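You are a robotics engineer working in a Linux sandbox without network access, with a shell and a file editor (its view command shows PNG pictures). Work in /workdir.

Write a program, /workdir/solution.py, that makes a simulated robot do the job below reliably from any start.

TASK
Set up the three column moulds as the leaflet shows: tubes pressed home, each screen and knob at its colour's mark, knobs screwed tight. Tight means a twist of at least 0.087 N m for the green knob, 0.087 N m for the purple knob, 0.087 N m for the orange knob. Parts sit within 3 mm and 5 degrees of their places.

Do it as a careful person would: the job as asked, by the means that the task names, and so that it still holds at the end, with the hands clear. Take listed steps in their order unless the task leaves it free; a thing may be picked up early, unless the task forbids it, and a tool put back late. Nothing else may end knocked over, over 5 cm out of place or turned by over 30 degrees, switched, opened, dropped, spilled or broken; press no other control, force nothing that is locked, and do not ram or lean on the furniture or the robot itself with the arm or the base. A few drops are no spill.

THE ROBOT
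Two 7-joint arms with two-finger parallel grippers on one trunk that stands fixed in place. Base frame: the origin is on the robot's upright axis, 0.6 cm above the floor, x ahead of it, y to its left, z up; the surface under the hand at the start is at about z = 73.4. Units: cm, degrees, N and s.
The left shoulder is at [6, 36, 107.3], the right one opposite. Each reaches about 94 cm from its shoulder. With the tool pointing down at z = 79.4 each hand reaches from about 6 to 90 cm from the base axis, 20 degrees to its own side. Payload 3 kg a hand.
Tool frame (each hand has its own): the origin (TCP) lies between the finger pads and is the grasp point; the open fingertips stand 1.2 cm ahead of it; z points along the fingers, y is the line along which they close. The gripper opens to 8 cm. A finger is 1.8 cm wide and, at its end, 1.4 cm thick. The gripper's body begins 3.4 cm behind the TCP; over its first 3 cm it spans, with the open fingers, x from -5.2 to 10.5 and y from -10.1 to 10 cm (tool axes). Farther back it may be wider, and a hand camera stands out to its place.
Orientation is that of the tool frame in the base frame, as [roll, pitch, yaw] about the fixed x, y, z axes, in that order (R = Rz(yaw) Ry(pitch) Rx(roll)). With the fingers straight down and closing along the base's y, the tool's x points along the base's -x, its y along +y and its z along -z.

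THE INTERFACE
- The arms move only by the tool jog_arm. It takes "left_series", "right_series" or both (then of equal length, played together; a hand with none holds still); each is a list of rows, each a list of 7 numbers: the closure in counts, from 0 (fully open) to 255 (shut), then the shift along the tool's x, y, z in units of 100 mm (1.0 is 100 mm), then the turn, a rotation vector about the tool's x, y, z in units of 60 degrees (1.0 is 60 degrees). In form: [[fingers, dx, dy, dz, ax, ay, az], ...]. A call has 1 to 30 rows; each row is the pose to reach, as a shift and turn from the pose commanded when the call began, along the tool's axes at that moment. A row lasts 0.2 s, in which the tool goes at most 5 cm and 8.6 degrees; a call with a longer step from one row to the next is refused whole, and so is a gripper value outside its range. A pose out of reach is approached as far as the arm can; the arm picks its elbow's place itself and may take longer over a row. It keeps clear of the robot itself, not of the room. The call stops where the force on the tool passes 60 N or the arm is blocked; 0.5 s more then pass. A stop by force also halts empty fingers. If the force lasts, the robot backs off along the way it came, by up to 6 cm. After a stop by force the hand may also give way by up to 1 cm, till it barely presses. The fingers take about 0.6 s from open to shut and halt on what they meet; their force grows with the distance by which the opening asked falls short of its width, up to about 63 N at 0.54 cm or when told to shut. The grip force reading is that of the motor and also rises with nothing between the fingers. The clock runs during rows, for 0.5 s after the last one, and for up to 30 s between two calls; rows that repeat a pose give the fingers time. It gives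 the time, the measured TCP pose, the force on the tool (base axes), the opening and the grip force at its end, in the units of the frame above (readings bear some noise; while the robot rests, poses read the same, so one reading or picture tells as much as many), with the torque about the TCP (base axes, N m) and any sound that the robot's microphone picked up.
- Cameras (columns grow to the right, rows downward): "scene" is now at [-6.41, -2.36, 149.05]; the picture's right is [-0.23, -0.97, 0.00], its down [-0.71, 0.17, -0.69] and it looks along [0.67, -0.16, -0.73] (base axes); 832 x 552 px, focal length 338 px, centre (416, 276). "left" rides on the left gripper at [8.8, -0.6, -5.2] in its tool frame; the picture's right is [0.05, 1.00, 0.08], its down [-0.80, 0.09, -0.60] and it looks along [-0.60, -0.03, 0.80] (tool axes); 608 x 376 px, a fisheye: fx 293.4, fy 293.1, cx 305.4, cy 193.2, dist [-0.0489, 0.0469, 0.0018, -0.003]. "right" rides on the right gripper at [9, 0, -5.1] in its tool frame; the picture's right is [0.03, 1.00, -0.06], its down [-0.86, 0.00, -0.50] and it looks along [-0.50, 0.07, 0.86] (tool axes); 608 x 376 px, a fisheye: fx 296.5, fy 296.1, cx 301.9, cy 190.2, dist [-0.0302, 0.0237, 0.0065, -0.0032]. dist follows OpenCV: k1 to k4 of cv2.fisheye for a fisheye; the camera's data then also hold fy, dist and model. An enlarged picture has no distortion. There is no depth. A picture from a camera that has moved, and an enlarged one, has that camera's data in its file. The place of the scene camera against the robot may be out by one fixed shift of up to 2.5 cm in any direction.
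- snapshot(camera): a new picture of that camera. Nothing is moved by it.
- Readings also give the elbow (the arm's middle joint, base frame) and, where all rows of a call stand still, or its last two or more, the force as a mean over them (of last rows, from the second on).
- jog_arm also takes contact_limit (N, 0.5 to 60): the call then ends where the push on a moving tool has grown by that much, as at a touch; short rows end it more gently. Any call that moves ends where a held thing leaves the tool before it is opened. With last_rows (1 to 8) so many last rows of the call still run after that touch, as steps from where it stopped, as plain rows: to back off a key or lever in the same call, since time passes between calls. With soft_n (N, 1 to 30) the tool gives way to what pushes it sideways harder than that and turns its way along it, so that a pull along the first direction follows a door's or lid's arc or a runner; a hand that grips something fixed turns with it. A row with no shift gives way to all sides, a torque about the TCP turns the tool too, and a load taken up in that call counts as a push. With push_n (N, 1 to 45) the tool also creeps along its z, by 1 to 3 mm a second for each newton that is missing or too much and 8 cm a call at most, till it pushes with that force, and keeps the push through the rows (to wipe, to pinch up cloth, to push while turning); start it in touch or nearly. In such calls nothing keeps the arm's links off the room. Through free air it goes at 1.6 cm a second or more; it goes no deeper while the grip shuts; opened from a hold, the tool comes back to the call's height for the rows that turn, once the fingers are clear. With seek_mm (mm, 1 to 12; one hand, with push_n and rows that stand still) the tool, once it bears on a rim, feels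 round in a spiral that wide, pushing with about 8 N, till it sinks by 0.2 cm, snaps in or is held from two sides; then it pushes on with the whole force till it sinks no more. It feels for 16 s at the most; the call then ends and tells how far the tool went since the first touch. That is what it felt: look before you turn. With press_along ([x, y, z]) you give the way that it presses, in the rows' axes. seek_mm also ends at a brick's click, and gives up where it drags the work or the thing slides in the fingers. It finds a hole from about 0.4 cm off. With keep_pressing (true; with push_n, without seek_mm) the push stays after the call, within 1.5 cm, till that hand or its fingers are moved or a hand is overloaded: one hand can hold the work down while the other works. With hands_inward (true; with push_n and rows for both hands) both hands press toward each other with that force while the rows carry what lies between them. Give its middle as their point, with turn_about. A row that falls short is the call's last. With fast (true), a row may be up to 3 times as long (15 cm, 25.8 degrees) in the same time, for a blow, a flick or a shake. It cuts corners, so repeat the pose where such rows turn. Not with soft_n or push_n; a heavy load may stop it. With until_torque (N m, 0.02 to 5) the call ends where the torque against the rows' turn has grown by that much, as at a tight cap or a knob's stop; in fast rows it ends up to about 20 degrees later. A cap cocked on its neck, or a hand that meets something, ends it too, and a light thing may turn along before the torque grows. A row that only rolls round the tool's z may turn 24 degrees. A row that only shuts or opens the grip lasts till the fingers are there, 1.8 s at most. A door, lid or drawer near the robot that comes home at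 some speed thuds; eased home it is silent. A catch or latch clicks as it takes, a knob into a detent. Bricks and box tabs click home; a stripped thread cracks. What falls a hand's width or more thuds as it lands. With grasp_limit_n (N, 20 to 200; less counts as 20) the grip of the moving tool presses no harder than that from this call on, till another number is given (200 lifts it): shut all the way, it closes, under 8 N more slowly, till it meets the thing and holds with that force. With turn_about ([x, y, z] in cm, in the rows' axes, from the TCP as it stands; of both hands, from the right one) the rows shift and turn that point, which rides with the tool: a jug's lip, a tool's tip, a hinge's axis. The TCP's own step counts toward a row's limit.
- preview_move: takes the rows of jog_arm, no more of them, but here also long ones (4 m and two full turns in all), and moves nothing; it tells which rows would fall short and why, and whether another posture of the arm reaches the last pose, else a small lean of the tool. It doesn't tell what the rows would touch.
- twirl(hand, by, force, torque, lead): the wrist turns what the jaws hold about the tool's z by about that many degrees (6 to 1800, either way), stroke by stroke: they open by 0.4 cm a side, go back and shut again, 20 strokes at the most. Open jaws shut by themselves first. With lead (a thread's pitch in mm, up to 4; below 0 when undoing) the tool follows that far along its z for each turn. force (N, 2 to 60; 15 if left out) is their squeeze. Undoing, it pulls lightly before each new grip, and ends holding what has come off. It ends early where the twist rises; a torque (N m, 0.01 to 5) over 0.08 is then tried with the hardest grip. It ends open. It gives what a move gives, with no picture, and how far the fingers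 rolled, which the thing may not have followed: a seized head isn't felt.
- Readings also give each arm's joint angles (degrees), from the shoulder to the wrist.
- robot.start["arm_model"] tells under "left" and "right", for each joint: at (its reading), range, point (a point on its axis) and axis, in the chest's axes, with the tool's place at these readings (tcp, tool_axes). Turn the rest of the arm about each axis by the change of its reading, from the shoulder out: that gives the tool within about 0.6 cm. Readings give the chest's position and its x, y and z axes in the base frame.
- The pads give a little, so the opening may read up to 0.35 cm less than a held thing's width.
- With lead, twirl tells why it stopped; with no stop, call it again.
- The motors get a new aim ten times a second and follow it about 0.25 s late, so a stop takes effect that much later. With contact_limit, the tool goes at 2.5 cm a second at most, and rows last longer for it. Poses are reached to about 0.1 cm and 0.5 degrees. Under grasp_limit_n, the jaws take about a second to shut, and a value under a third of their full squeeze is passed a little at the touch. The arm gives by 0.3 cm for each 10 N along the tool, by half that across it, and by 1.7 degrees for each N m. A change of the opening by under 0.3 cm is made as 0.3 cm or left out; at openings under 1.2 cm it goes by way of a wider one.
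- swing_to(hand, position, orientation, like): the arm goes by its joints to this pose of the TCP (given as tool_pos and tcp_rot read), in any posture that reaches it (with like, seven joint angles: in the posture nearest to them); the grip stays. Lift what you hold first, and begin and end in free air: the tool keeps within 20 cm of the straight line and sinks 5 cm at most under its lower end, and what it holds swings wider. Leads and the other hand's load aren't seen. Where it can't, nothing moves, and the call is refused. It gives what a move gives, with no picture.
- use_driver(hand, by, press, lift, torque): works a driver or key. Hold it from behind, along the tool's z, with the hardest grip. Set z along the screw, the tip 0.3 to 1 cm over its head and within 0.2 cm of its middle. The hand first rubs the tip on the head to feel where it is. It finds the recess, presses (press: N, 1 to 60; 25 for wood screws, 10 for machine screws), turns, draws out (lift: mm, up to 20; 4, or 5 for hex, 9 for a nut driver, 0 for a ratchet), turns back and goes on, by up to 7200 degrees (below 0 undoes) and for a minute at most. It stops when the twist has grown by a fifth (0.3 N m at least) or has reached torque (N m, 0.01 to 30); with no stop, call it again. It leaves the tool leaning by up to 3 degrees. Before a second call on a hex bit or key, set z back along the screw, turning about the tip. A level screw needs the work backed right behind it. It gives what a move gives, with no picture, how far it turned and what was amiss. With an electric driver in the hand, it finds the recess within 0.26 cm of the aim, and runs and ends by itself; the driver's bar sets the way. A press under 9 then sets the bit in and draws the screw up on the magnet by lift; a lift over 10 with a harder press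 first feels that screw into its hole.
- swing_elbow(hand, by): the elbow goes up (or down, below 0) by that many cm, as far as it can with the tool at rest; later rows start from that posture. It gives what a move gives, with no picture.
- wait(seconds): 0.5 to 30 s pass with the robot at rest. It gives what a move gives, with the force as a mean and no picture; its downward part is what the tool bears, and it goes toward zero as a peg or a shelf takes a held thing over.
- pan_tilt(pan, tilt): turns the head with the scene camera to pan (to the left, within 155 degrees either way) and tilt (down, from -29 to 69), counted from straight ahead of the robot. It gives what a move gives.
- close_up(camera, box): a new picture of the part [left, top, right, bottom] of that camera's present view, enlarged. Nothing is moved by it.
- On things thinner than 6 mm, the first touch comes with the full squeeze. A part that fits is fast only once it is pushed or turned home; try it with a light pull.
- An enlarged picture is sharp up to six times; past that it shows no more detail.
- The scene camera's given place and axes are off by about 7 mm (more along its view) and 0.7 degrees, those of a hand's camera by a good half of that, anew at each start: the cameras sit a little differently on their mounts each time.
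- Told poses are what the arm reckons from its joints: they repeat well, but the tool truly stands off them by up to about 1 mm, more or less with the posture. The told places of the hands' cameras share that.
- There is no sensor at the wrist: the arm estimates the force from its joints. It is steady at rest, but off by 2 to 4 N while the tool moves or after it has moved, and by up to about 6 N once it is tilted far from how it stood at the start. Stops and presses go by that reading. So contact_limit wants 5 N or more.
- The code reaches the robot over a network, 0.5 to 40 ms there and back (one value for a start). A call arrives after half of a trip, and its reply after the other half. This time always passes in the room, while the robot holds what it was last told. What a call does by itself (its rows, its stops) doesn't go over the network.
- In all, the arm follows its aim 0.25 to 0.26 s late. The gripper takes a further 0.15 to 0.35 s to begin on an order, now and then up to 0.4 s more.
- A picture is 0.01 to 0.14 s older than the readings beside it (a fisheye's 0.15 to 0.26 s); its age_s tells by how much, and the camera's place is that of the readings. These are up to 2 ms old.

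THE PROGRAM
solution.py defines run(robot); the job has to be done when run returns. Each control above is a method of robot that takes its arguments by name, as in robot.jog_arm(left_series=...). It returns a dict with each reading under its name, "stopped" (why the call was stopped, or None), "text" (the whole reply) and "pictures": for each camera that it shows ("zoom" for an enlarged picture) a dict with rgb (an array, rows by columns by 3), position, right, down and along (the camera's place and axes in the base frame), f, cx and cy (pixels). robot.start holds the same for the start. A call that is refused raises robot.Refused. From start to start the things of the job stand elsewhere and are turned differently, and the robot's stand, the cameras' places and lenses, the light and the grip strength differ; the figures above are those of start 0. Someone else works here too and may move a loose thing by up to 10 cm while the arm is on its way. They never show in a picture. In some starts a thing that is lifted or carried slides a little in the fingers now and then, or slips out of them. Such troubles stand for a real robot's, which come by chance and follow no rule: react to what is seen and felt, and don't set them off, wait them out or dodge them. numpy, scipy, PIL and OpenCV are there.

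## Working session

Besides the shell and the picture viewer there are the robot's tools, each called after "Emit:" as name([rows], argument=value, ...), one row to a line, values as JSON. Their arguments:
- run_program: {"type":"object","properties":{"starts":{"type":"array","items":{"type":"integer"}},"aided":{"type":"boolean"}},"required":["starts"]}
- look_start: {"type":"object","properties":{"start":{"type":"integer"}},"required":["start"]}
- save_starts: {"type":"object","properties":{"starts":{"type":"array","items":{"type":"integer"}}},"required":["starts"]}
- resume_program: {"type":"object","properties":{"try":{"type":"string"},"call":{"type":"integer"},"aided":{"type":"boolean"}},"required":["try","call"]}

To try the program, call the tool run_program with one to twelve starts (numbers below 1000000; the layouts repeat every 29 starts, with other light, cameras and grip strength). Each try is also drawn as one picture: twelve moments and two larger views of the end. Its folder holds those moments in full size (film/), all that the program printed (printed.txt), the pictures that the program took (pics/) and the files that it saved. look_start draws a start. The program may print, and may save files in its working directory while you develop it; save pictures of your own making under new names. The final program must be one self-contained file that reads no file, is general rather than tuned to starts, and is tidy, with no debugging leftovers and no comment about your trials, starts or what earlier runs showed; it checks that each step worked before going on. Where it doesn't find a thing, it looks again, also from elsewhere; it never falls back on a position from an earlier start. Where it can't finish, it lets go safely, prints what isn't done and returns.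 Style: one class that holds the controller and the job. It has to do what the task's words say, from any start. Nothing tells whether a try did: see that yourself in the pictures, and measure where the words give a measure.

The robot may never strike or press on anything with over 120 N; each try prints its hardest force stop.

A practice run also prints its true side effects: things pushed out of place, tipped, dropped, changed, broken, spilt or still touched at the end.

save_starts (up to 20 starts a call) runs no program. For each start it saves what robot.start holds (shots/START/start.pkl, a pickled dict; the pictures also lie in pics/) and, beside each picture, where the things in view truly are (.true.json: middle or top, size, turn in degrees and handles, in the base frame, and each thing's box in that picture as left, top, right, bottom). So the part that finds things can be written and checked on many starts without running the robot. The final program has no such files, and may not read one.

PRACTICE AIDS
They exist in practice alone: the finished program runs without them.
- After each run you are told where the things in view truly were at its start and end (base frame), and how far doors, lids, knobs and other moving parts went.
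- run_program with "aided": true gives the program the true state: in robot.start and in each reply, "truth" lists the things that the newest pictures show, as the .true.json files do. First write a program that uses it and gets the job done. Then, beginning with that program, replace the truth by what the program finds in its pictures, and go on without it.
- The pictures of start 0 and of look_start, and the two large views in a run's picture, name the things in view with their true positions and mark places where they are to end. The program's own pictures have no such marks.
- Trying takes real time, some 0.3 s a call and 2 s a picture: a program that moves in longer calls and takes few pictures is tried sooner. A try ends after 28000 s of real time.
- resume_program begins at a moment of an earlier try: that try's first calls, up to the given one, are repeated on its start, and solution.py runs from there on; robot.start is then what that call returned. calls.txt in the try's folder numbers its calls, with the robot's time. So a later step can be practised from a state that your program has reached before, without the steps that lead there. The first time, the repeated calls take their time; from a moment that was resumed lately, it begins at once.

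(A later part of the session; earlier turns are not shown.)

```bash
cd /workdir && wc -l src/* && cat src/a_head.py
```

```text
  133 src/a_head.py
  351 src/b_vision.py
  188 src/c_plan.py
  645 src/d_job.py
   46 src/z_dev.py
 1363 total
"""Sets up the three column moulds: cups, tubes, screens, guides and knobs, in the leaflet's order.

Lengths are in cm, angles in degrees, forces in N. A pose is a 4 x 4 matrix. Every part is round:
its own frame has the origin in the middle of its underside and z along its axis.
"""
import itertools
from collections import Counter
from types import SimpleNamespace as Record

import cv2
import numpy as np
from scipy.optimize import least_squares
from scipy.spatial import cKDTree
from scipy.spatial.transform import Rotation

# The kit at its nominal size; the actual size is measured on the base plate.
# rims: circular edges (radius, z); walls: cylinders seen in outline (radius, z from, z to);
# solids: what blocks the view (inner radius, outer radius, z from, z to); paint: where its colour shows.
SHAPES = {
    "ring": dict(radius=3.6, height=2.5, paint=(3.4, 2.5), walls=[],
                 rims=[(3.6, 2.5), (3.16, 2.5), (3.6, 1.6), (2.96, 1.6)],
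                 solids=[(2.96, 3.6, 1.6, 2.3), (3.16, 3.6, 2.2, 2.5)]),
    "cup": dict(radius=2.91, height=2.6, paint=(1.6, 1.3), walls=[(2.91, 0.15, 2.6)],
                rims=[(2.91, 2.6), (2.54, 2.42), (2.91, 0.13)],
                solids=[(2.54, 2.91, 0.13, 2.42), (2.73, 2.91, 2.3, 2.6), (-1, 2.91, 0.13, 0.5)]),
    "tube": dict(radius=2.5, height=11.5, paint=(1.5, 6.0), walls=[(2.5, 0.2, 11.3)],
                 rims=[(2.48, 11.45), (2.3, 11.5), (2.49, 0.05)], solids=[(2.3, 2.48, 0.05, 11.45)]),
    "screen": dict(radius=2.14, height=16.5, paint=(0.25, 1.2), walls=[(0.3, 2.5, 16.3), (0.55, 0.6, 1.9)],
                   rims=[(2.14, 0.5), (1.89, 0.5), (2.14, 0.0), (0.3, 15.3), (0.205, 16.5)],
                   solids=[(1.89, 2.14, 0, 0.5), (-1, 0.55, 0, 2.0), (-1, 0.3, 0, 16.4)]),
    "guide": dict(radius=2.91, height=2.0, paint=(2.55, 1.25), walls=[(2.91, 0, 1.3), (0.9, 1.3, 2.0)],
                  rims=[(2.91, 1.3), (2.15, 1.3), (2.91, 0.0), (0.9, 2.0), (0.36, 2.0)],
                  solids=[(2.15, 2.91, 0.9, 1.3), (2.56, 2.91, 0, 1.0), (0.36, 0.9, 0.9, 2.0)]),
    "knob": dict(radius=1.37, height=2.5, paint=(0.6, 1.8), walls=[(1.37, 1.2, 2.2), (0.8, 0, 1.2)],
                 rims=[(1.37, 2.2), (1.07, 2.5), (1.37, 1.2), (0.8, 0.0)],
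                 solids=[(-1, 1.37, 1.2, 2.2), (-1, 1.07, 2.1, 2.5), (-1, 0.8, 0, 1.3)]),
}
# seat: height of the fitted part over the table; entry: how much higher it first meets the column;
# width: where the fingers take it; grips: heights on its axis for the grasp point, the best first.
STEPS = {
    "cup": Record(seat=1.6, entry=0.9, width=5.82, grips=(2.6, 1.8, 0.8)),
    "tube": Record(seat=2.1, entry=2.1, width=5.0, grips=(10.2,)),
    "screen": Record(seat=2.1, entry=11.5, width=0.6, grips=(14.9, 7.0)),
    "guide": Record(seat=12.7, entry=5.9, width=5.82, grips=(1.7, 0.3)),
    "knob": Record(seat=18.29, entry=0.35, width=2.7, grips=(2.0, 0.8)),
}
COLOURED = ("screen", "knob")
HUES = {"green": (-0.13, 0.77, -0.63), "purple": (0.16, -0.77, 0.62), "orange": (0.62, 0.15, -0.77)}
PLATE = Record(front=-6.5, back=4.8, side=15.4, top=1.6, label=-5.2, spacing=10.0)
THREAD = Record(pitch=0.1, travel=0.68)
TABLE_HEIGHT = 73.9
WORK_AREA = Record(x=(43.0, 105.0), y=(-70.0, 38.0))

# The gripper's body and its camera, as boxes (low corner, high corner) in the tool frame.
HAND_BOXES = [((-2.4, -10.3, -6.0), (2.4, 10.3, -3.35)), ((-3.2, -10.3, -11.0), (3.2, 10.3, -5.0)),
              ((-5.2, -2.4, -9.5), (0.0, 2.4, -5.4)), ((7.2, -2.7, -8.5), (11.7, 2.7, -3.5)),
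              ((0.0, -2.7, -13.0), (11.7, 2.7, -6.5))]
FULL_GAP = 8.0
HOVER = 5.5
ARM_RADIUS = 5.5
ARM_GIVE = 0.06
LEANS = (0, 6, 12, 18, 25, 35, 45, 56, 125, 135)
AZIMUTH_STEP = 15
PARKING = {"left": ((38, 62, 112), 35), "right": ((28, -72, 112), -55)}
# Where each hand looks at the plate from to calibrate its camera: place against the plate, azimuth, lean.
VIEWPOINTS = {
    "right": [((-9, -12, 23), 0, 0), ((-10, -8, 23), 100, 0), ((-20, 0, 25), 10, 24),
              ((-9, 10, 23), 0, 0), ((-10, 4, 23), -65, 0), ((-16, 0, 24), 0, -22)],
    "left": [((-18, 14, 24), -35, 10), ((-16, 16, 24), -105, 0)],
}
UP = np.array([0.0, 0.0, 1.0])


class Setback(Exception):
    """A step did not work; the message says which."""


def frame(position=(0, 0, 0), turn=(0, 0, 0)):
    """The pose, or stack of poses, with this position and rotation vector."""
    position, turn = np.broadcast_arrays(np.asarray(position, float), np.radians(turn))
    pose = np.tile(np.eye(4), position.shape[:-1] + (1, 1))
    pose[..., :3, :3] = Rotation.from_rotvec(turn.reshape(-1, 3).copy()).as_matrix().reshape(turn.shape + (3,))
    pose[..., :3, 3] = position
    return pose


def apply(pose, points):
    return np.asarray(points) @ np.swapaxes(pose[..., :3, :3], -1, -2) + (
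        pose[:3, 3] if pose.ndim == 2 else pose[:, None, :3, 3])


def raised(pose, height):
    return frame(np.multiply.outer(height, UP)) @ pose


def unit(vectors):
    return vectors / (np.linalg.norm(vectors, axis=-1, keepdims=True) + 1e-12)


def angle_between(a, b):
    return np.degrees(np.arccos(np.clip((unit(a) * unit(b)).sum(-1), -1, 1)))


def turn_onto(a, b):
    """The shortest rotation vector that takes direction a to direction b."""
    return unit(np.cross(a, b)) * angle_between(a, b)


def wrapped(angle):
    return (angle + 180) % 360 - 180


def turn_of(pose):
    return np.degrees(Rotation.from_matrix(pose[..., :3, :3]).as_rotvec())


def grid(*axes):
    return np.stack(np.meshgrid(*axes, indexing="ij"), -1).reshape(-1, len(axes)).astype(float)


def span(half, step):
    return step * np.arange(-round(half / step), round(half / step) + 1)


def circle(radius, height, count=12, start=0.0):
    angle = start + np.linspace(0, 2 * np.pi, count, endpoint=False)
    return np.c_[radius * np.cos(angle), radius * np.sin(angle), np.full(count, height)]


def scaled_shape(kind, size):
    return Record(**{name: np.asarray(value, float) * size for name, value in SHAPES[kind].items()})
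```

```bash
cd /workdir && cat src/b_vision.py
```

```text
def told_pose(picture):
    pose = frame(picture["position"])
    pose[:3, :3] = Rotation.from_matrix(np.array([picture[k] for k in ("right", "down", "along")]).T).as_matrix()
    return pose


def picture_box(lens, pose, points):
    """The part of a camera's plain picture that takes in the points, as [left, top, right, bottom]."""
    local = (points - pose[:3, 3]) @ pose[:3, :3]
    off_axis = np.radians(angle_between(local, UP))
    radius = off_axis * np.polyval([*lens["dist"][::-1], 1], off_axis ** 2) if "dist" in lens else np.tan(off_axis)
    pixels = (lens["cx"], lens["cy"]) + lens["f"] * radius[:, None] * unit(local[:, :2])
    size = np.array(np.shape(lens["rgb"])[1::-1])
    low = np.clip(pixels.min(0) - 3, 0, size - 30)
    return np.r_[low, np.clip(pixels.max(0) + 3, low + 30, size)].round().astype(int).tolist()


def make_view(picture, correction):
    """An enlarged picture with its corrected camera pose and its colour gradients."""
    rgb = np.asarray(picture["rgb"], np.float32)
    tone = cv2.GaussianBlur(np.log(rgb + 25), (0, 0), 1.0)
    gx, gy = (cv2.Sobel(tone, cv2.CV_32F, *order, scale=1 / 8) for order in ((1, 0), (0, 1)))
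    grain = max(float(np.percentile(np.sqrt((gx ** 2 + gy ** 2).sum(2)), 30)), 0.0015)
    told = told_pose(picture)
    return Record(told=told, pose=told @ correction, f=picture["f"], rgb=rgb, gx=gx, gy=gy, grain=grain,
                  centre=np.array([picture["cx"], picture["cy"]]) - 0.5, fields={}, blockers=[])


def project(view, points, camera=None):
    camera = view.pose if camera is None else camera
    local = (points - camera[:3, 3]) @ camera[:3, :3]
    return view.centre + view.f * local[..., :2] / np.maximum(local[..., 2:], 0.1)


def in_picture(view, pixels):
    return ((pixels > 3) & (pixels < np.array(view.rgb.shape[1::-1]) - 4)).all(-1)


def sample(image, pixels):
    flat = pixels.reshape(-1, 2)
    padded = np.zeros((-(-len(flat) // 1024) * 1024, 2), np.float32)
    padded[:len(flat)] = np.clip(flat, -9, 9999)
    values = cv2.remap(image, padded.reshape(-1, 1024, 2), None, cv2.INTER_LINEAR)
    return values.reshape(len(padded), -1)[:len(flat)].reshape(*pixels.shape[:-1], -1)


def tone_at(view, points):
    """The typical log colour at these points."""
    return np.log(np.median(sample(view.rgb, project(view, points)), axis=0) + 8)


def hue_match(tone, colour):
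    """1 for a strong colour of just that hue, about 0 for a grey."""
    tint = tone - tone.mean()
    return tint @ HUES[colour] / max(np.linalg.norm(tint), 0.3)


def hidden(points, eye, solids):
    """Which points the solids of a round thing hide from the eye, all in that thing's frame."""
    ray = unit(eye - points)
    rise = np.where(abs(ray[:, 2]) < 1e-6, 1e-6, ray[:, 2])
    nearest = -(points[:, :2] * ray[:, :2]).sum(1) / ((ray[:, :2] ** 2).sum(1) + 1e-12)
    result = np.zeros(len(points), bool)
    for inner, outer, low, high in solids:
        a, b = (low + 0.02 - points[:, 2]) / rise, (high - 0.02 - points[:, 2]) / rise
        enter, leave = np.maximum(np.minimum(a, b), 0), np.maximum(a, b)
        first, last, least = (np.linalg.norm(points[:, :2] + t[:, None] * ray[:, :2], axis=1)
                              for t in (enter, leave, np.clip(nearest, enter, leave)))
        result |= (leave > enter) & (least < outer - 0.02) & (np.maximum(first, last) > inner + 0.02)
    return result


def outline(shape, eye, step):
    """Points on the edges of a shape that an eye in its frame can see, and the edges' directions there."""
    points, tangents = [], []
    facing, distance = np.arctan2(eye[1], eye[0]), np.hypot(eye[0], eye[1])
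    for radius, height in shape.rims:
        points.append(circle(radius, height, max(6, int(2 * np.pi * max(radius, 0.6) / step)), facing))
        tangents.append(np.cross(UP, points[-1]) / radius)
    for (radius, low, high), side in itertools.product(shape.walls, (-1, 1)):
        if distance > 1.05 * radius:
            angle = facing + side * np.arccos(radius / distance)
            heights = np.linspace(low, high, int((high - low) / step) + 3)[1:-1]
            points.append(grid([radius * np.cos(angle)], [radius * np.sin(angle)], heights))
            tangents.append(np.tile(UP, (len(heights), 1)))
    points, tangents = np.vstack(points), np.vstack(tangents)
    seen = ~hidden(points, eye, shape.solids)
    return points[seen], tangents[seen]


def visible_outline(view, camera, shape, pose, step):
    """The outline without what lies outside the picture or behind the view's blockers."""
    points, tangents = outline(shape, apply(np.linalg.inv(pose), camera[:3, 3]), step)
    seen = in_picture(view, project(view, apply(pose, points), camera))
    for blocker, solids in view.blockers:
        inverse = np.linalg.inv(blocker)
        seen &= ~hidden(apply(inverse @ pose, points), apply(inverse, camera[:3, 3]), solids)
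    return points[seen], tangents[seen], (seen.mean(), seen.sum() * step)


def pixels_and_normals(view, points, tangents, camera=None):
    pixels = project(view, points, camera)
    along = unit(project(view, points + 0.02 * tangents, camera) - pixels)
    return pixels, along[..., ::-1] * (-1, 1)


def edge_field(view, blur):
    """At each pixel, the doubled direction of the edge nearby, as long as that edge is distinct."""
    blur = max(0.6, round(blur * 2) / 2)
    if blur not in view.fields:
        xx, yy, xy = (cv2.GaussianBlur((a * b).sum(2), (0, 0), blur)
                      for a, b in ((view.gx, view.gx), (view.gy, view.gy), (view.gx, view.gy)))
        view.fields[blur] = np.dstack([xx - yy, 2 * xy]) / (xx + yy + (2.5 * view.grain) ** 2)[..., None]
    return view.fields[blur]


def match(view, shape, poses, step):
    """How well the picture's edges agree with the shape at each of many poses, which lie a step apart."""
    local = (np.linalg.inv(view.pose) @ poses).astype(np.float32)
    eyes = -np.einsum("nji,nj->ni", local[:, :3, :3], local[:, :3, 3])
    eye = np.array([np.median(np.hypot(eyes[:, 0], eyes[:, 1])), 0, np.median(eyes[:, 2])])
    points, tangents = (a.T.astype(np.float32) for a in outline(shape, eye, shape.radius / 4))
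    facing = frame(turn=np.outer(np.degrees(np.arctan2(eyes[:, 1], eyes[:, 0])), UP))
    local = local @ facing.astype(np.float32)
    field = edge_field(view, 0.35 * step * view.f / np.linalg.norm(eye))
    scores = []
    for some in np.array_split(local, len(local) // 1000 + 1):
        turn = some[:, :3, :3].reshape(-1, 3)
        at = (turn @ points).reshape(len(some), 3, -1) + some[:, :3, 3:]
        along = (turn @ tangents).reshape(at.shape)
        flat = at[:, :2] / np.maximum(at[:, 2:], 0.1)
        dx, dy = (along[:, k] - flat[:, k] * along[:, 2] for k in (0, 1))
        seen = sample(field, np.swapaxes(flat, 1, 2) * view.f + view.centre.astype(np.float32))
        agreement = (seen[..., 0] * (dy * dy - dx * dx) - seen[..., 1] * 2 * dx * dy) / (dx * dx + dy * dy + 1e-9)
        scores.append(agreement.mean(1))
    return np.concatenate(scores)


def peaks(scores, poses, count, apart):
    """The best-scoring poses that lie apart from each other."""
    scores, best = scores.copy(), []
    while len(best) < count and scores.max() > 0.15:
        best.append(poses[scores.argmax()])
        scores[np.linalg.norm(poses[:, :3, 3] - best[-1][:3, 3], axis=1) < apart] = 0
    return best


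def edges_near(view, pixels, normals, width):
    """Offsets along each normal at which the picture has an edge of that direction, and their strengths."""
    offsets = span(width + 1, 0.5)
    at = pixels[:, None] + offsets[:, None] * normals[:, None]
    gx, gy = sample(view.gx, at), sample(view.gy, at)
    nx, ny = normals[:, 0, None, None], normals[:, 1, None, None]
    strength = np.linalg.norm(gx * nx + gy * ny, axis=2) / view.grain
    skew = np.linalg.norm(gx * ny - gy * nx, axis=2)[:, 2:-2] / view.grain
    before, here, after = strength[:, :-4], strength[:, 2:-2], strength[:, 4:]
    is_edge = (here >= strength[:, 1:-3]) & (here > strength[:, 3:-1]) & (here > 2.5) & (here > 2 * skew)
    fine = np.clip(0.5 * (before - after) / np.minimum(before - 2 * here + after, -1e-9), -0.5, 0.5)
    return np.where(is_edge, offsets[2:-2] + fine, 1e4), np.clip(here, 1, 30)


def fit(sightings, spread, widths=(0.25, 0.15, 0.1, 0.06)):
    """Adjusts values, expected within `spread` of zero, till outlines lie on the pictures' edges.

    sightings(values) lists (view, camera pose, shape, pose). Gives the values and, for each sighting,
    the share of its visible outline that lies on an edge, and the share and length that are visible.
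    """
    values, prior = np.zeros(len(spread)), np.diag(1 / np.square(spread))
    for width in widths:
        nudged = [sightings(values + 1e-4 * row) for row in np.eye(len(values))]
        terms, visible = {}, []
        for k, (view, camera, shape, pose) in enumerate(sightings(values)):
            points, tangents, share = visible_outline(view, camera, shape, pose, shape.radius / 16)
            visible.append(share)
            if len(points) < 8:
                continue
            pixels, normals = pixels_and_normals(view, apply(pose, points), tangents @ pose[:3, :3].T, camera)
            cm = np.maximum((apply(pose, points) - camera[:3, 3]) @ camera[:3, 2], 3)[:, None] / view.f
            offsets, strengths = edges_near(view, pixels, normals, max(2.0, width / np.median(cm)))
            slopes = np.stack([((project(view, apply(other[k][3], points), other[k][1]) - pixels) * normals).sum(1)
                               for other in nudged], 1) / 1e-4
            terms[k] = (slopes * cm, offsets * cm, 2 * np.log(strengths), np.maximum(width / 2.5, 0.8 * cm))
        change, support = np.zeros(len(values)), np.zeros(len(visible))
        for _ in range(6):
            normal, pull = prior.copy(), -prior @ (values + change)
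            for k, (slopes, offsets, merit, scale) in terms.items():
                misses = offsets - (slopes @ change)[:, None]
                miss = np.take_along_axis(misses, ((misses / scale) ** 2 - merit).argmin(1)[:, None], 1)
                weighted = slopes / (1 + (miss / scale) ** 2) ** 2 / 0.06 ** 2
                normal += weighted.T @ slopes
                pull += weighted.T @ miss[:, 0]
                support[k] = np.mean(abs(miss) < 1.5 * scale)
            change += np.linalg.solve(normal, pull)
        values += change
    return values, support, np.array(visible)


def fit_pose(view, shape, pose, spread, pivot=None):
    """Refines a pose by shifts and turns along the axes of a pivot frame (by default, the base axes)."""
    pivot = frame(pose[:3, 3]) if pivot is None else pivot
    relative = np.linalg.inv(pivot) @ pose

    def moved(values):
        return pivot @ frame(values[:3], values[3:]) @ relative

    values, support, visible = fit(lambda v: [(view, view.pose, shape, moved(v))], np.maximum(spread, 1e-3))
    return Record(pose=moved(values), support=support[0], visible=visible[0, 0], length=visible[0, 1])


def locate(view, shape, pose, spread, pivot=None):
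    """Finds a thing that is expected within about twice the spread of a pose."""
    pivot = frame(pose[:3, 3]) if pivot is None else pivot
    steps = grid(*(span(2 * value, step) for value, step in zip(spread, (0.15, 0.15, 0.15, 2, 2, 2))))
    poses = pivot @ frame(steps[:, :3], steps[:, 3:]) @ np.linalg.inv(pivot) @ pose
    found = [fit_pose(view, shape, start, spread, pivot)
             for start in [pose] + peaks(match(view, shape, poses, 0.15), poses, 3, 0.3)]
    best = max(found, key=lambda sighting: sighting.support)
    return best if best.support > found[0].support + 0.05 else found[0]


def colour_of(view, shape, pose):
    tone = tone_at(view, apply(pose, circle(*shape.paint)))
    colour = max(HUES, key=lambda name: hue_match(tone, name))
    return colour if hue_match(tone, colour) > 0.55 else None


def fallen_poses(kind, size):
    """The ways that a part lies on the table other than upright: on its side, by heading, or upside down."""
    shape = scaled_shape(kind, size)
    if kind == "screen":
        lying = frame(shape.radius * UP, (0, 90 + np.degrees(np.arctan((shape.radius - 0.3) / shape.height)), 0))
    else:
        lying = frame((-shape.height / 2, 0, shape.radius), (0, 90, 0))
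    poses = list(frame(turn=np.outer(np.arange(0, 180 if kind == "tube" else 360, 7.5), UP)) @ lying)
    return poses + ([] if kind in ("tube", "screen") else [frame(shape.height * UP, (180, 0, 0))])


def table_spread(pose, shift):
    """How far a part that rests on a level surface may be from where it is thought to be."""
    return (shift, shift, 0.03, 0, 0, 0 if abs(pose[2, 2]) > 0.9 else 4)


def find_parts(view, kind, size, spots, rests, step):
    """Sightings of parts of one kind that rest in one of the given ways at one of the spots."""
    shape, sightings = scaled_shape(kind, size), []
    places = frame(spots)
    scores = np.array([match(view, shape, places @ rest, step) for rest in rests])
    for pose in peaks(scores.max(0), places @ np.array(rests)[scores.argmax(0)], 8, 1.5):
        found = fit_pose(view, shape, pose, table_spread(pose, 0.4))
        found.kind, found.colour = kind, colour_of(view, shape, found.pose) if kind in COLOURED else None
        if is_convincing(found) and found.visible > 0.7 and (found.colour or kind not in COLOURED):
            sightings.append(found)
    return sightings


def is_convincing(sighting):
    return sighting.support > (0.48 if sighting.kind == "tube" else 0.58)


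def ring_poses(x, y, z, heading, size):
    """The three seats of a base plate, from left to right, scaled to the kit's size."""
    plate = frame((x, y, z), heading * UP) @ np.diag([size, size, size, 1])
    return plate @ frame(grid([0], [PLATE.spacing, 0, -PLATE.spacing], [0]))


def find_plate(view, middle, half, size):
    """Position and heading of the row of three rings as this view shows it, or None."""
    ring = scaled_shape("ring", size)
    poses = frame(middle + grid(span(half[0], 0.25), span(half[1], 0.25), [0]))
    spots = [pose[:3, 3] for pose in peaks(match(view, ring, poses, 0.3), poses, 14, 3.0)]
    eye, best = view.pose[:3, 3], (0.55, None)
    for left, right in itertools.permutations(spots, 2):
        looks = np.linalg.norm(left - right) / (2 * PLATE.spacing * size)
        centre = (left + right) / 2
        if left[1] > right[1] and abs(looks - 1) < 0.15 and min(np.linalg.norm(spots - centre, axis=1)) < 1:
            guess = np.r_[eye + (centre - eye) / looks, np.degrees(np.arctan2(right[0] - left[0], left[1] - right[1]))]
            values, support, _ = fit(lambda v: [(view, view.pose, scaled_shape("ring", 1), pose)
                                                for pose in ring_poses(*(guess + v), size)],
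                                     (2, 2, 2, 3), (0.4, 0.25, 0.15, 0.1))
            if support.mean() > best[0]:
                best = (support.mean(), guess + values)
    return best[1]


def calibrate(seen, guess):
    """Fits the plate (x, y, z, heading, size) and the error of each camera's told pose to views of the rings.

    seen lists (camera, view, ring poses as that view alone shows them).
    """
    cameras = sorted({camera for camera, _, _ in seen})
    spread = np.concatenate([(3, 3, 3, 5, 0.1)] + [(1.6, 1.6, 2.2, 0.7, 0.7, 0.7) if camera == "scene"
                                                   else (0.5, 0.5, 1.0, 0.4, 0.4, 0.4) for camera in cameras])

    def unpack(values):
        return ring_poses(*(guess + values[:5])), {
            camera: frame(*error) for camera, error in zip(cameras, values[5:].reshape(-1, 2, 3))}

    def misses(values):
        rings, errors = unpack(values)
        top = [SHAPES["ring"]["height"] * UP]
        return np.concatenate([values / spread] + [
            (project(view, apply(rings, top), view.told @ errors[camera]) - project(view, apply(alone, top))).ravel()
            / view.f * np.linalg.norm(view.pose[:3, 3] - guess[:3]) / 0.04 for camera, view, alone in seen])

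    def sightings(values):
        rings, errors = unpack(rough + values)
        return [(view, view.told @ errors[camera], scaled_shape("ring", 1), ring)
                for camera, view, _ in seen for ring in rings]

    rough = least_squares(misses, np.zeros(len(spread))).x
    best = rough + fit(sightings, spread, (0.2, 0.15, 0.1))[0]
    return guess + best[:5], unpack(best)[1]


def map_table(view, height, silhouettes):
    """Points of bare table, and points that cover whatever stands on it besides the given outlines.

    Along each bearing from the camera, a long stretch that is not of the table's colour is a standing thing.
    """
    eye = view.pose[:3, 3]
    bearings, ranges = np.radians(np.arange(-52, 36, 0.5)), np.arange(45, 190, 0.5)
    outward = np.c_[np.cos(bearings), np.sin(bearings), 0 * bearings]
    points = np.r_[eye[:2], height] + outward[:, None] * ranges[:, None]
    pixels = project(view, points)
    covered = np.zeros(view.rgb.shape[:2], np.float32)
    for corners in silhouettes:
        cv2.fillConvexPoly(covered, cv2.convexHull(np.int32(project(view, corners))), 1)
    known = sample(cv2.dilate(covered, np.ones((9, 9))), pixels)[..., 0] > 0
    tone = np.log(sample(cv2.GaussianBlur(view.rgb, (0, 0), 1.5), pixels) + 8)
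    tone -= np.median(tone[in_work_area(points, -12) & ~known], axis=0)
    light = tone.mean(-1)
    foreign = ((np.linalg.norm(tone - light[..., None], axis=-1) > 0.13) | (light > 0.25) | (light < -0.7)) & ~known
    standing = cv2.morphologyEx(cv2.morphologyEx(np.uint8(foreign), cv2.MORPH_CLOSE, np.ones((3, 7))),
                                cv2.MORPH_OPEN, np.ones((5, 17))) > 0
    walls = [np.zeros((0, 3))]
    for k in range(0, len(bearings), 2):
        feet = np.flatnonzero(standing[k, 1:] & ~standing[k, :-1] & (points[k, 1:, 0] > np.mean(WORK_AREA.x)))
        if len(feet):
            far = feet[0] + np.argmin(np.r_[standing[k, feet[0] + 1:], False])
            rise = np.arange(0, min((eye[2] - height) * (1 - ranges[feet[0]] / ranges[far]), 29), 2.0)
            walls.append(points[k, feet[0]] + np.outer(rise, UP + 0.27 * outward[k]))
    patches = cv2.connectedComponents(cv2.erode(np.uint8(~foreign & (light > -0.35) | known), np.ones((17, 25))))[1]
    bare = (patches == 1 + np.bincount(patches.ravel(), minlength=2)[1:].argmax()) & in_work_area(points)
    return points[::4, ::6][bare[::4, ::6]], np.vstack(walls)


def in_work_area(points, margin=0.0):
    low, high = np.transpose([WORK_AREA.x, WORK_AREA.y])
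    return ((points[..., :2] > low - margin) & (points[..., :2] < high + margin)).all(-1)
```

```bash
cd /workdir && cat src/c_plan.py
```

```text
def read_arm(start, hand):
    """The lengths of an arm and the range of its last joint."""
    model = start["arm_model"][hand]
    points, axis = np.array(model["point"]), np.array(model["tool_axes"][2])
    shoulder, elbow, wrist = points[0], points[3], points[4]
    return Record(shoulder=start["chest position"] + shoulder @ np.array(start["chest axes"]),
                  side=np.sign(shoulder[1]), roll=np.array(model["range"][6]),
                  upper=np.linalg.norm(elbow - shoulder), fore=np.linalg.norm(wrist - elbow),
                  hand=(model["tcp"] - wrist) @ axis, offset=np.linalg.norm(np.cross(model["tcp"] - wrist, axis)),
                  crank=np.arccos(abs(unit(wrist - elbow) @ model["axis"][4])))


def posture(arm, tools):
    """The elbow-up posture for each tool pose: balls that enclose the forearm, and what is left of its ranges."""
    axis = tools[:, :3, 2]
    knuckle = tools[:, :3, 3] - arm.hand * axis
    heading, above = unit((knuckle - arm.shoulder) * (1, 1, 0)), UP
    for _ in range(4):
        across = unit(np.cross(axis, np.cross(heading + 0.3 * above, axis)))
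        wrist = knuckle - arm.offset * across
        reach = np.linalg.norm(wrist - arm.shoulder, axis=1)
        line = unit(wrist - arm.shoulder)
        above = unit(UP - line * line[:, 2:])
        bend = np.arccos(np.clip((arm.fore ** 2 + reach ** 2 - arm.upper ** 2) / (2 * arm.fore * reach), -1, 1))
        heading = line * np.cos(bend + arm.crank)[:, None] - above * np.sin(bend + arm.crank)[:, None]
    hinge = np.cross(across, axis)
    twist = angle_between(hinge, np.cross(above, line))
    flex = angle_between(heading, axis) * np.sign((heading * across).sum(1))
    roll = arm.side * np.degrees(np.arctan2(-(tools[:, :3, 0] * hinge).sum(1), -(tools[:, :3, 0] * across).sum(1)))
    roll = wrapped(roll - arm.roll.mean())
    stretch = arm.fore + arm.upper - reach
    slack = np.min([stretch - 0.5, reach - 30, (flex + 12 - twist / 2) / 8, (150 - flex) / 8,
                    (85 - twist) / 25, (np.ptp(arm.roll) / 2 - 12 - abs(roll)) / 8], axis=0)
    balls = [knuckle + step * axis for step in (-3, 3, 8)] + [wrist - step * heading for step in (0, 7, 14, 21, 28)]
    balls += [wrist - step * heading - 7.5 * arm.side * hinge for step in (2, 9, 16)]
    return Record(slack=slack, stretch=stretch, roll=-arm.side * roll, balls=np.stack(balls, 1))


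def pointing(position, azimuth, lean):
    """A tool pose with the fingers down, leaning toward the azimuth; the camera is on the opposite side."""
    return frame(position, np.multiply.outer(azimuth, UP)) @ frame(turn=np.multiply.outer(180.0 - lean, (0, 1, 0)))


def surface(kind, size):
    """Points that cover a part closely enough to keep the hand off it."""
    shape = scaled_shape(kind, size)
    rings = list(shape.rims) + [(radius, height) for radius, low, high in shape.walls
                                for height in np.arange(low + 1.5, high, 1.5)]
    return np.vstack([circle(radius, height, 12 if radius > 1 else 4) for radius, height in rings])


def finger_boxes(gap):
    return [((-0.9, low, back), (0.9, low + thickness, front))
            for thickness, back, front in ((1.8, -0.8, 1.2), (2.7, -3.4, -0.8))
            for low in (gap / 2, -gap / 2 - thickness)]


def part_boxes(kind, size):
    """Boxes in a part's own frame that enclose it."""
    shape = scaled_shape(kind, size)
    sections = [(shape.radius, 2.0), (0.3, shape.height)] if kind == "screen" else [(shape.radius, shape.height)]
    return [((-radius, -radius, 0), (radius, radius, height)) for radius, height in sections]


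def box_distance(poses, boxes, points):
    """For each pose, how far the boxes in its frame stay from the nearest of the points."""
    boxes = np.asarray(boxes, np.float32)
    nearest = np.full(len(poses), 9.0)
    for k in np.array_split(np.arange(len(poses)), len(poses) // 48 + 1):
        offsets = (points - poses[k, None, :3, 3]).astype(np.float32)
        near = ((offsets ** 2).sum(2) < (np.linalg.norm(abs(boxes).max((0, 1))) + 3) ** 2).any(0)
        x, y, z = np.einsum("npj,nji->inp", offsets[:, near], poses[k, :3, :3].astype(np.float32), optimize=True)
        for (cx, cy, cz), (hx, hy, hz) in zip(boxes.mean(1), np.ptp(boxes, axis=1) / 2):
            outside = np.maximum(np.maximum(abs(x - cx) - hx, abs(y - cy) - hy), abs(z - cz) - hz)
            nearest[k] = np.minimum(nearest[k], outside.min(1, initial=9.0))
    return nearest


def lowest(poses, boxes):
    corners = np.vstack([grid(*np.transpose(box)) for box in boxes])
    return (poses[:, 2, :3] @ corners.T).min(1) + poses[:, 2, 3]


def room(arm, tools, gap, obstacles, table):
    """What is left at each tool pose of the arm's ranges and of the margins to the obstacles; below 0 is too little."""
    stance, fingers = posture(arm, tools), finger_boxes(gap)
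    left = np.min([stance.slack, lowest(tools, HAND_BOXES) - table - 0.7, 50 * (lowest(tools, fingers) - table - 0.15),
                   stance.balls[..., 2].min(1) - table - ARM_RADIUS - 1], axis=0)
    k = left > -0.5
    if k.any():
        balls = cKDTree(obstacles).query(stance.balls[k], distance_upper_bound=12)[0].min(1)
        left[k] = np.min([left[k], balls - ARM_RADIUS - 1.5, box_distance(tools[k], HAND_BOXES, obstacles) - 1.0,
                          2 * (box_distance(tools[k], fingers, obstacles) - 0.4)], axis=0)
    left[~k] -= 5
    return left


def grasps_for(kind, size):
    """The (height, lean) of each grasp at which the part stays clear of the gripper's body."""
    grasps = grid(np.array(STEPS[kind].grips) * size, sorted({sign * lean for lean in LEANS for sign in (-1, 1)}))
    tools = pointing(np.outer(grasps[:, 0], UP), 0 * grasps[:, 0], grasps[:, 1])
    return grasps[box_distance(tools, HAND_BOXES, surface(kind, size)) > 0.3]


def stances(arm, pose, grasps, rises, gap, obstacles, table, steepest, picking=False):
    """Tool poses for a part at a pose, by grasp and by azimuth round its axis, with the room and cost of each."""
    x, y, _ = (pose[:3, 3] - arm.shoulder) @ pose[:3, :3]
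    azimuths = np.arange(0, 360, AZIMUTH_STEP) + (np.degrees(np.arctan2(y, x)) if abs(pose[2, 2]) > 0.9 else 0)
    height, lean = np.repeat(grasps, len(azimuths), axis=0).T
    tools = pose @ pointing(np.outer(height, UP), np.tile(azimuths, len(grasps)), lean)
    if picking:
        # Near the table or the end of the arm's reach, the tips of the pads take the part.
        inward = unit(np.cross(tools[:, :3, 1], np.cross((arm.shoulder - pose[:3, 3]) * (1, 1, 0), tools[:, :3, 1])))
        tools[:, :3, 3] += inward * (np.clip(1.3 - posture(arm, tools).stretch, 0, 0.65) * (abs(lean) > 30))[:, None]
        tools[:, 2, 3] += np.clip(table + 0.3 - lowest(tools, finger_boxes(gap)), 0, 0.6)
    tilt = angle_between(tools[:, :3, 2], -UP)
    left = np.where((tilt < steepest) & (abs(tools[:, 2, 1]) < 0.15), 9.0, -9.0)
    for rise in rises:
        k = left > 0
        if k.any():
            left[k] = np.minimum(left[k], room(arm, raised(tools[k], rise), gap, obstacles, table))
    cost = tilt / 12 + 1.5 * np.clip(1.5 - left, 0, 2) ** 2 + abs(posture(arm, tools).roll + 30 * arm.side) / 120
    shape = (len(grasps), len(azimuths))
    return Record(tools=tools.reshape(*shape, 4, 4), room=left.reshape(shape),
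                  cost=np.where(left > 0, cost, np.inf).reshape(shape))


def straight(start, goal, step):
    """Poses at most a step apart on the straight way between two poses that are turned much alike."""
    shift, turn = goal[:3, 3] - start[:3, 3], turn_of(np.linalg.inv(start) @ goal)
    count = int(max(np.linalg.norm(shift) / step, np.linalg.norm(turn) / 6)) + 1
    share = np.arange(1, count + 1)[:, None] / count
    return frame(share * shift) @ start @ frame(turn=share * turn)


def sweep(arm, start, goal):
    """Like `straight`, for any two poses: the hand rolls the way that its last joint allows."""
    ends = np.array([start, goal])
    leans = np.array([turn_onto(-UP, end[:3, 2]) for end in ends])
    level = frame(turn=-leans) @ ends
    yaw = np.diff(np.degrees(np.arctan2(level[:, 1, 0], level[:, 0, 0])))[0]
    x, y, _ = (ends[:, :3, 3] - arm.shoulder).T
    likely = np.diff(np.degrees(np.arctan2(y, x)) - posture(arm, ends).roll)[0]
    yaw = likely + wrapped(yaw - likely)
    shift = goal[:3, 3] - start[:3, 3]
    count = int(max(np.linalg.norm(shift) / 3.5, (abs(yaw) + np.linalg.norm(leans[1] - leans[0])) / 7)) + 1
    share = np.arange(1, count + 1)[:, None] / count
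    level[0, :3, 3] = 0
    return (frame(start[:3, 3] + share * shift, leans[0] + share * (leans[1] - leans[0]))
            @ frame(turn=share * yaw * UP) @ level[0])


def route(arm, start, goal, gap, obstacles, table, load=None):
    """A short and clear way up, across and down between two tool poses, or None.

    A load, given as (its boxes, its pose in the tool frame), is carried low; an empty hand keeps above all parts.
    """
    def drawn_in(pose, distance):
        return frame(distance * unit((arm.shoulder - pose[:3, 3]) * (1, 1, 0))) @ pose

    ends = np.array([start[:3, 3], goal[:3, 3]])
    floor = ends[:, 2].min() if load or np.ptp(ends[:, :2], axis=0).max() < 2 else table + 20
    detours = grid([0, 12], [0, 12], np.arange(floor, max(table + 40, floor + 1), 2.5))
    best = (-1.0, None)
    for first, last, level in detours[np.argsort(detours @ (1, 1, 2), kind="stable")]:
        leave, arrive = drawn_in(start, first), drawn_in(goal, last)
        over = [raised(pose, max(level - pose[2, 3], 0)) for pose in (leave, arrive)]
        legs = [(start, leave), (leave, over[0]), over, (over[1], arrive), (arrive, goal)]
        # Each corner is repeated, so that the arm does not cut it.
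        path = np.vstack([np.vstack([sweep(arm, *leg) if leg is over else straight(*leg, 2.2), [leg[1]]])
                          for leg in legs if leg is over or not np.allclose(*leg)])
        left = room(arm, path, gap, obstacles, table)
        away = np.linalg.norm(path[:, None, :2, 3] - ends[:, :2], axis=2).min(1)
        if load and left.min() > best[0]:
            k = np.convolve(away > 0.1, np.ones(3))[1:-1] > 0
            left[k] = np.minimum(left[k], box_distance(path[k] @ load[1], load[0], obstacles) - 1.0)
        merit = min(1.5 * left.min(), (left - np.minimum(away / 4, 1.0)).min() / 2 + 0.5)
        if left.min() > 0 and (left > np.minimum(away / 4, 1.0)).all():
            return path
        if merit > best[0] + 0.05:
            best = (merit, path)
    return best[1]


def fits(part, seat):
    return part.colour in (None, seat.colour)
```

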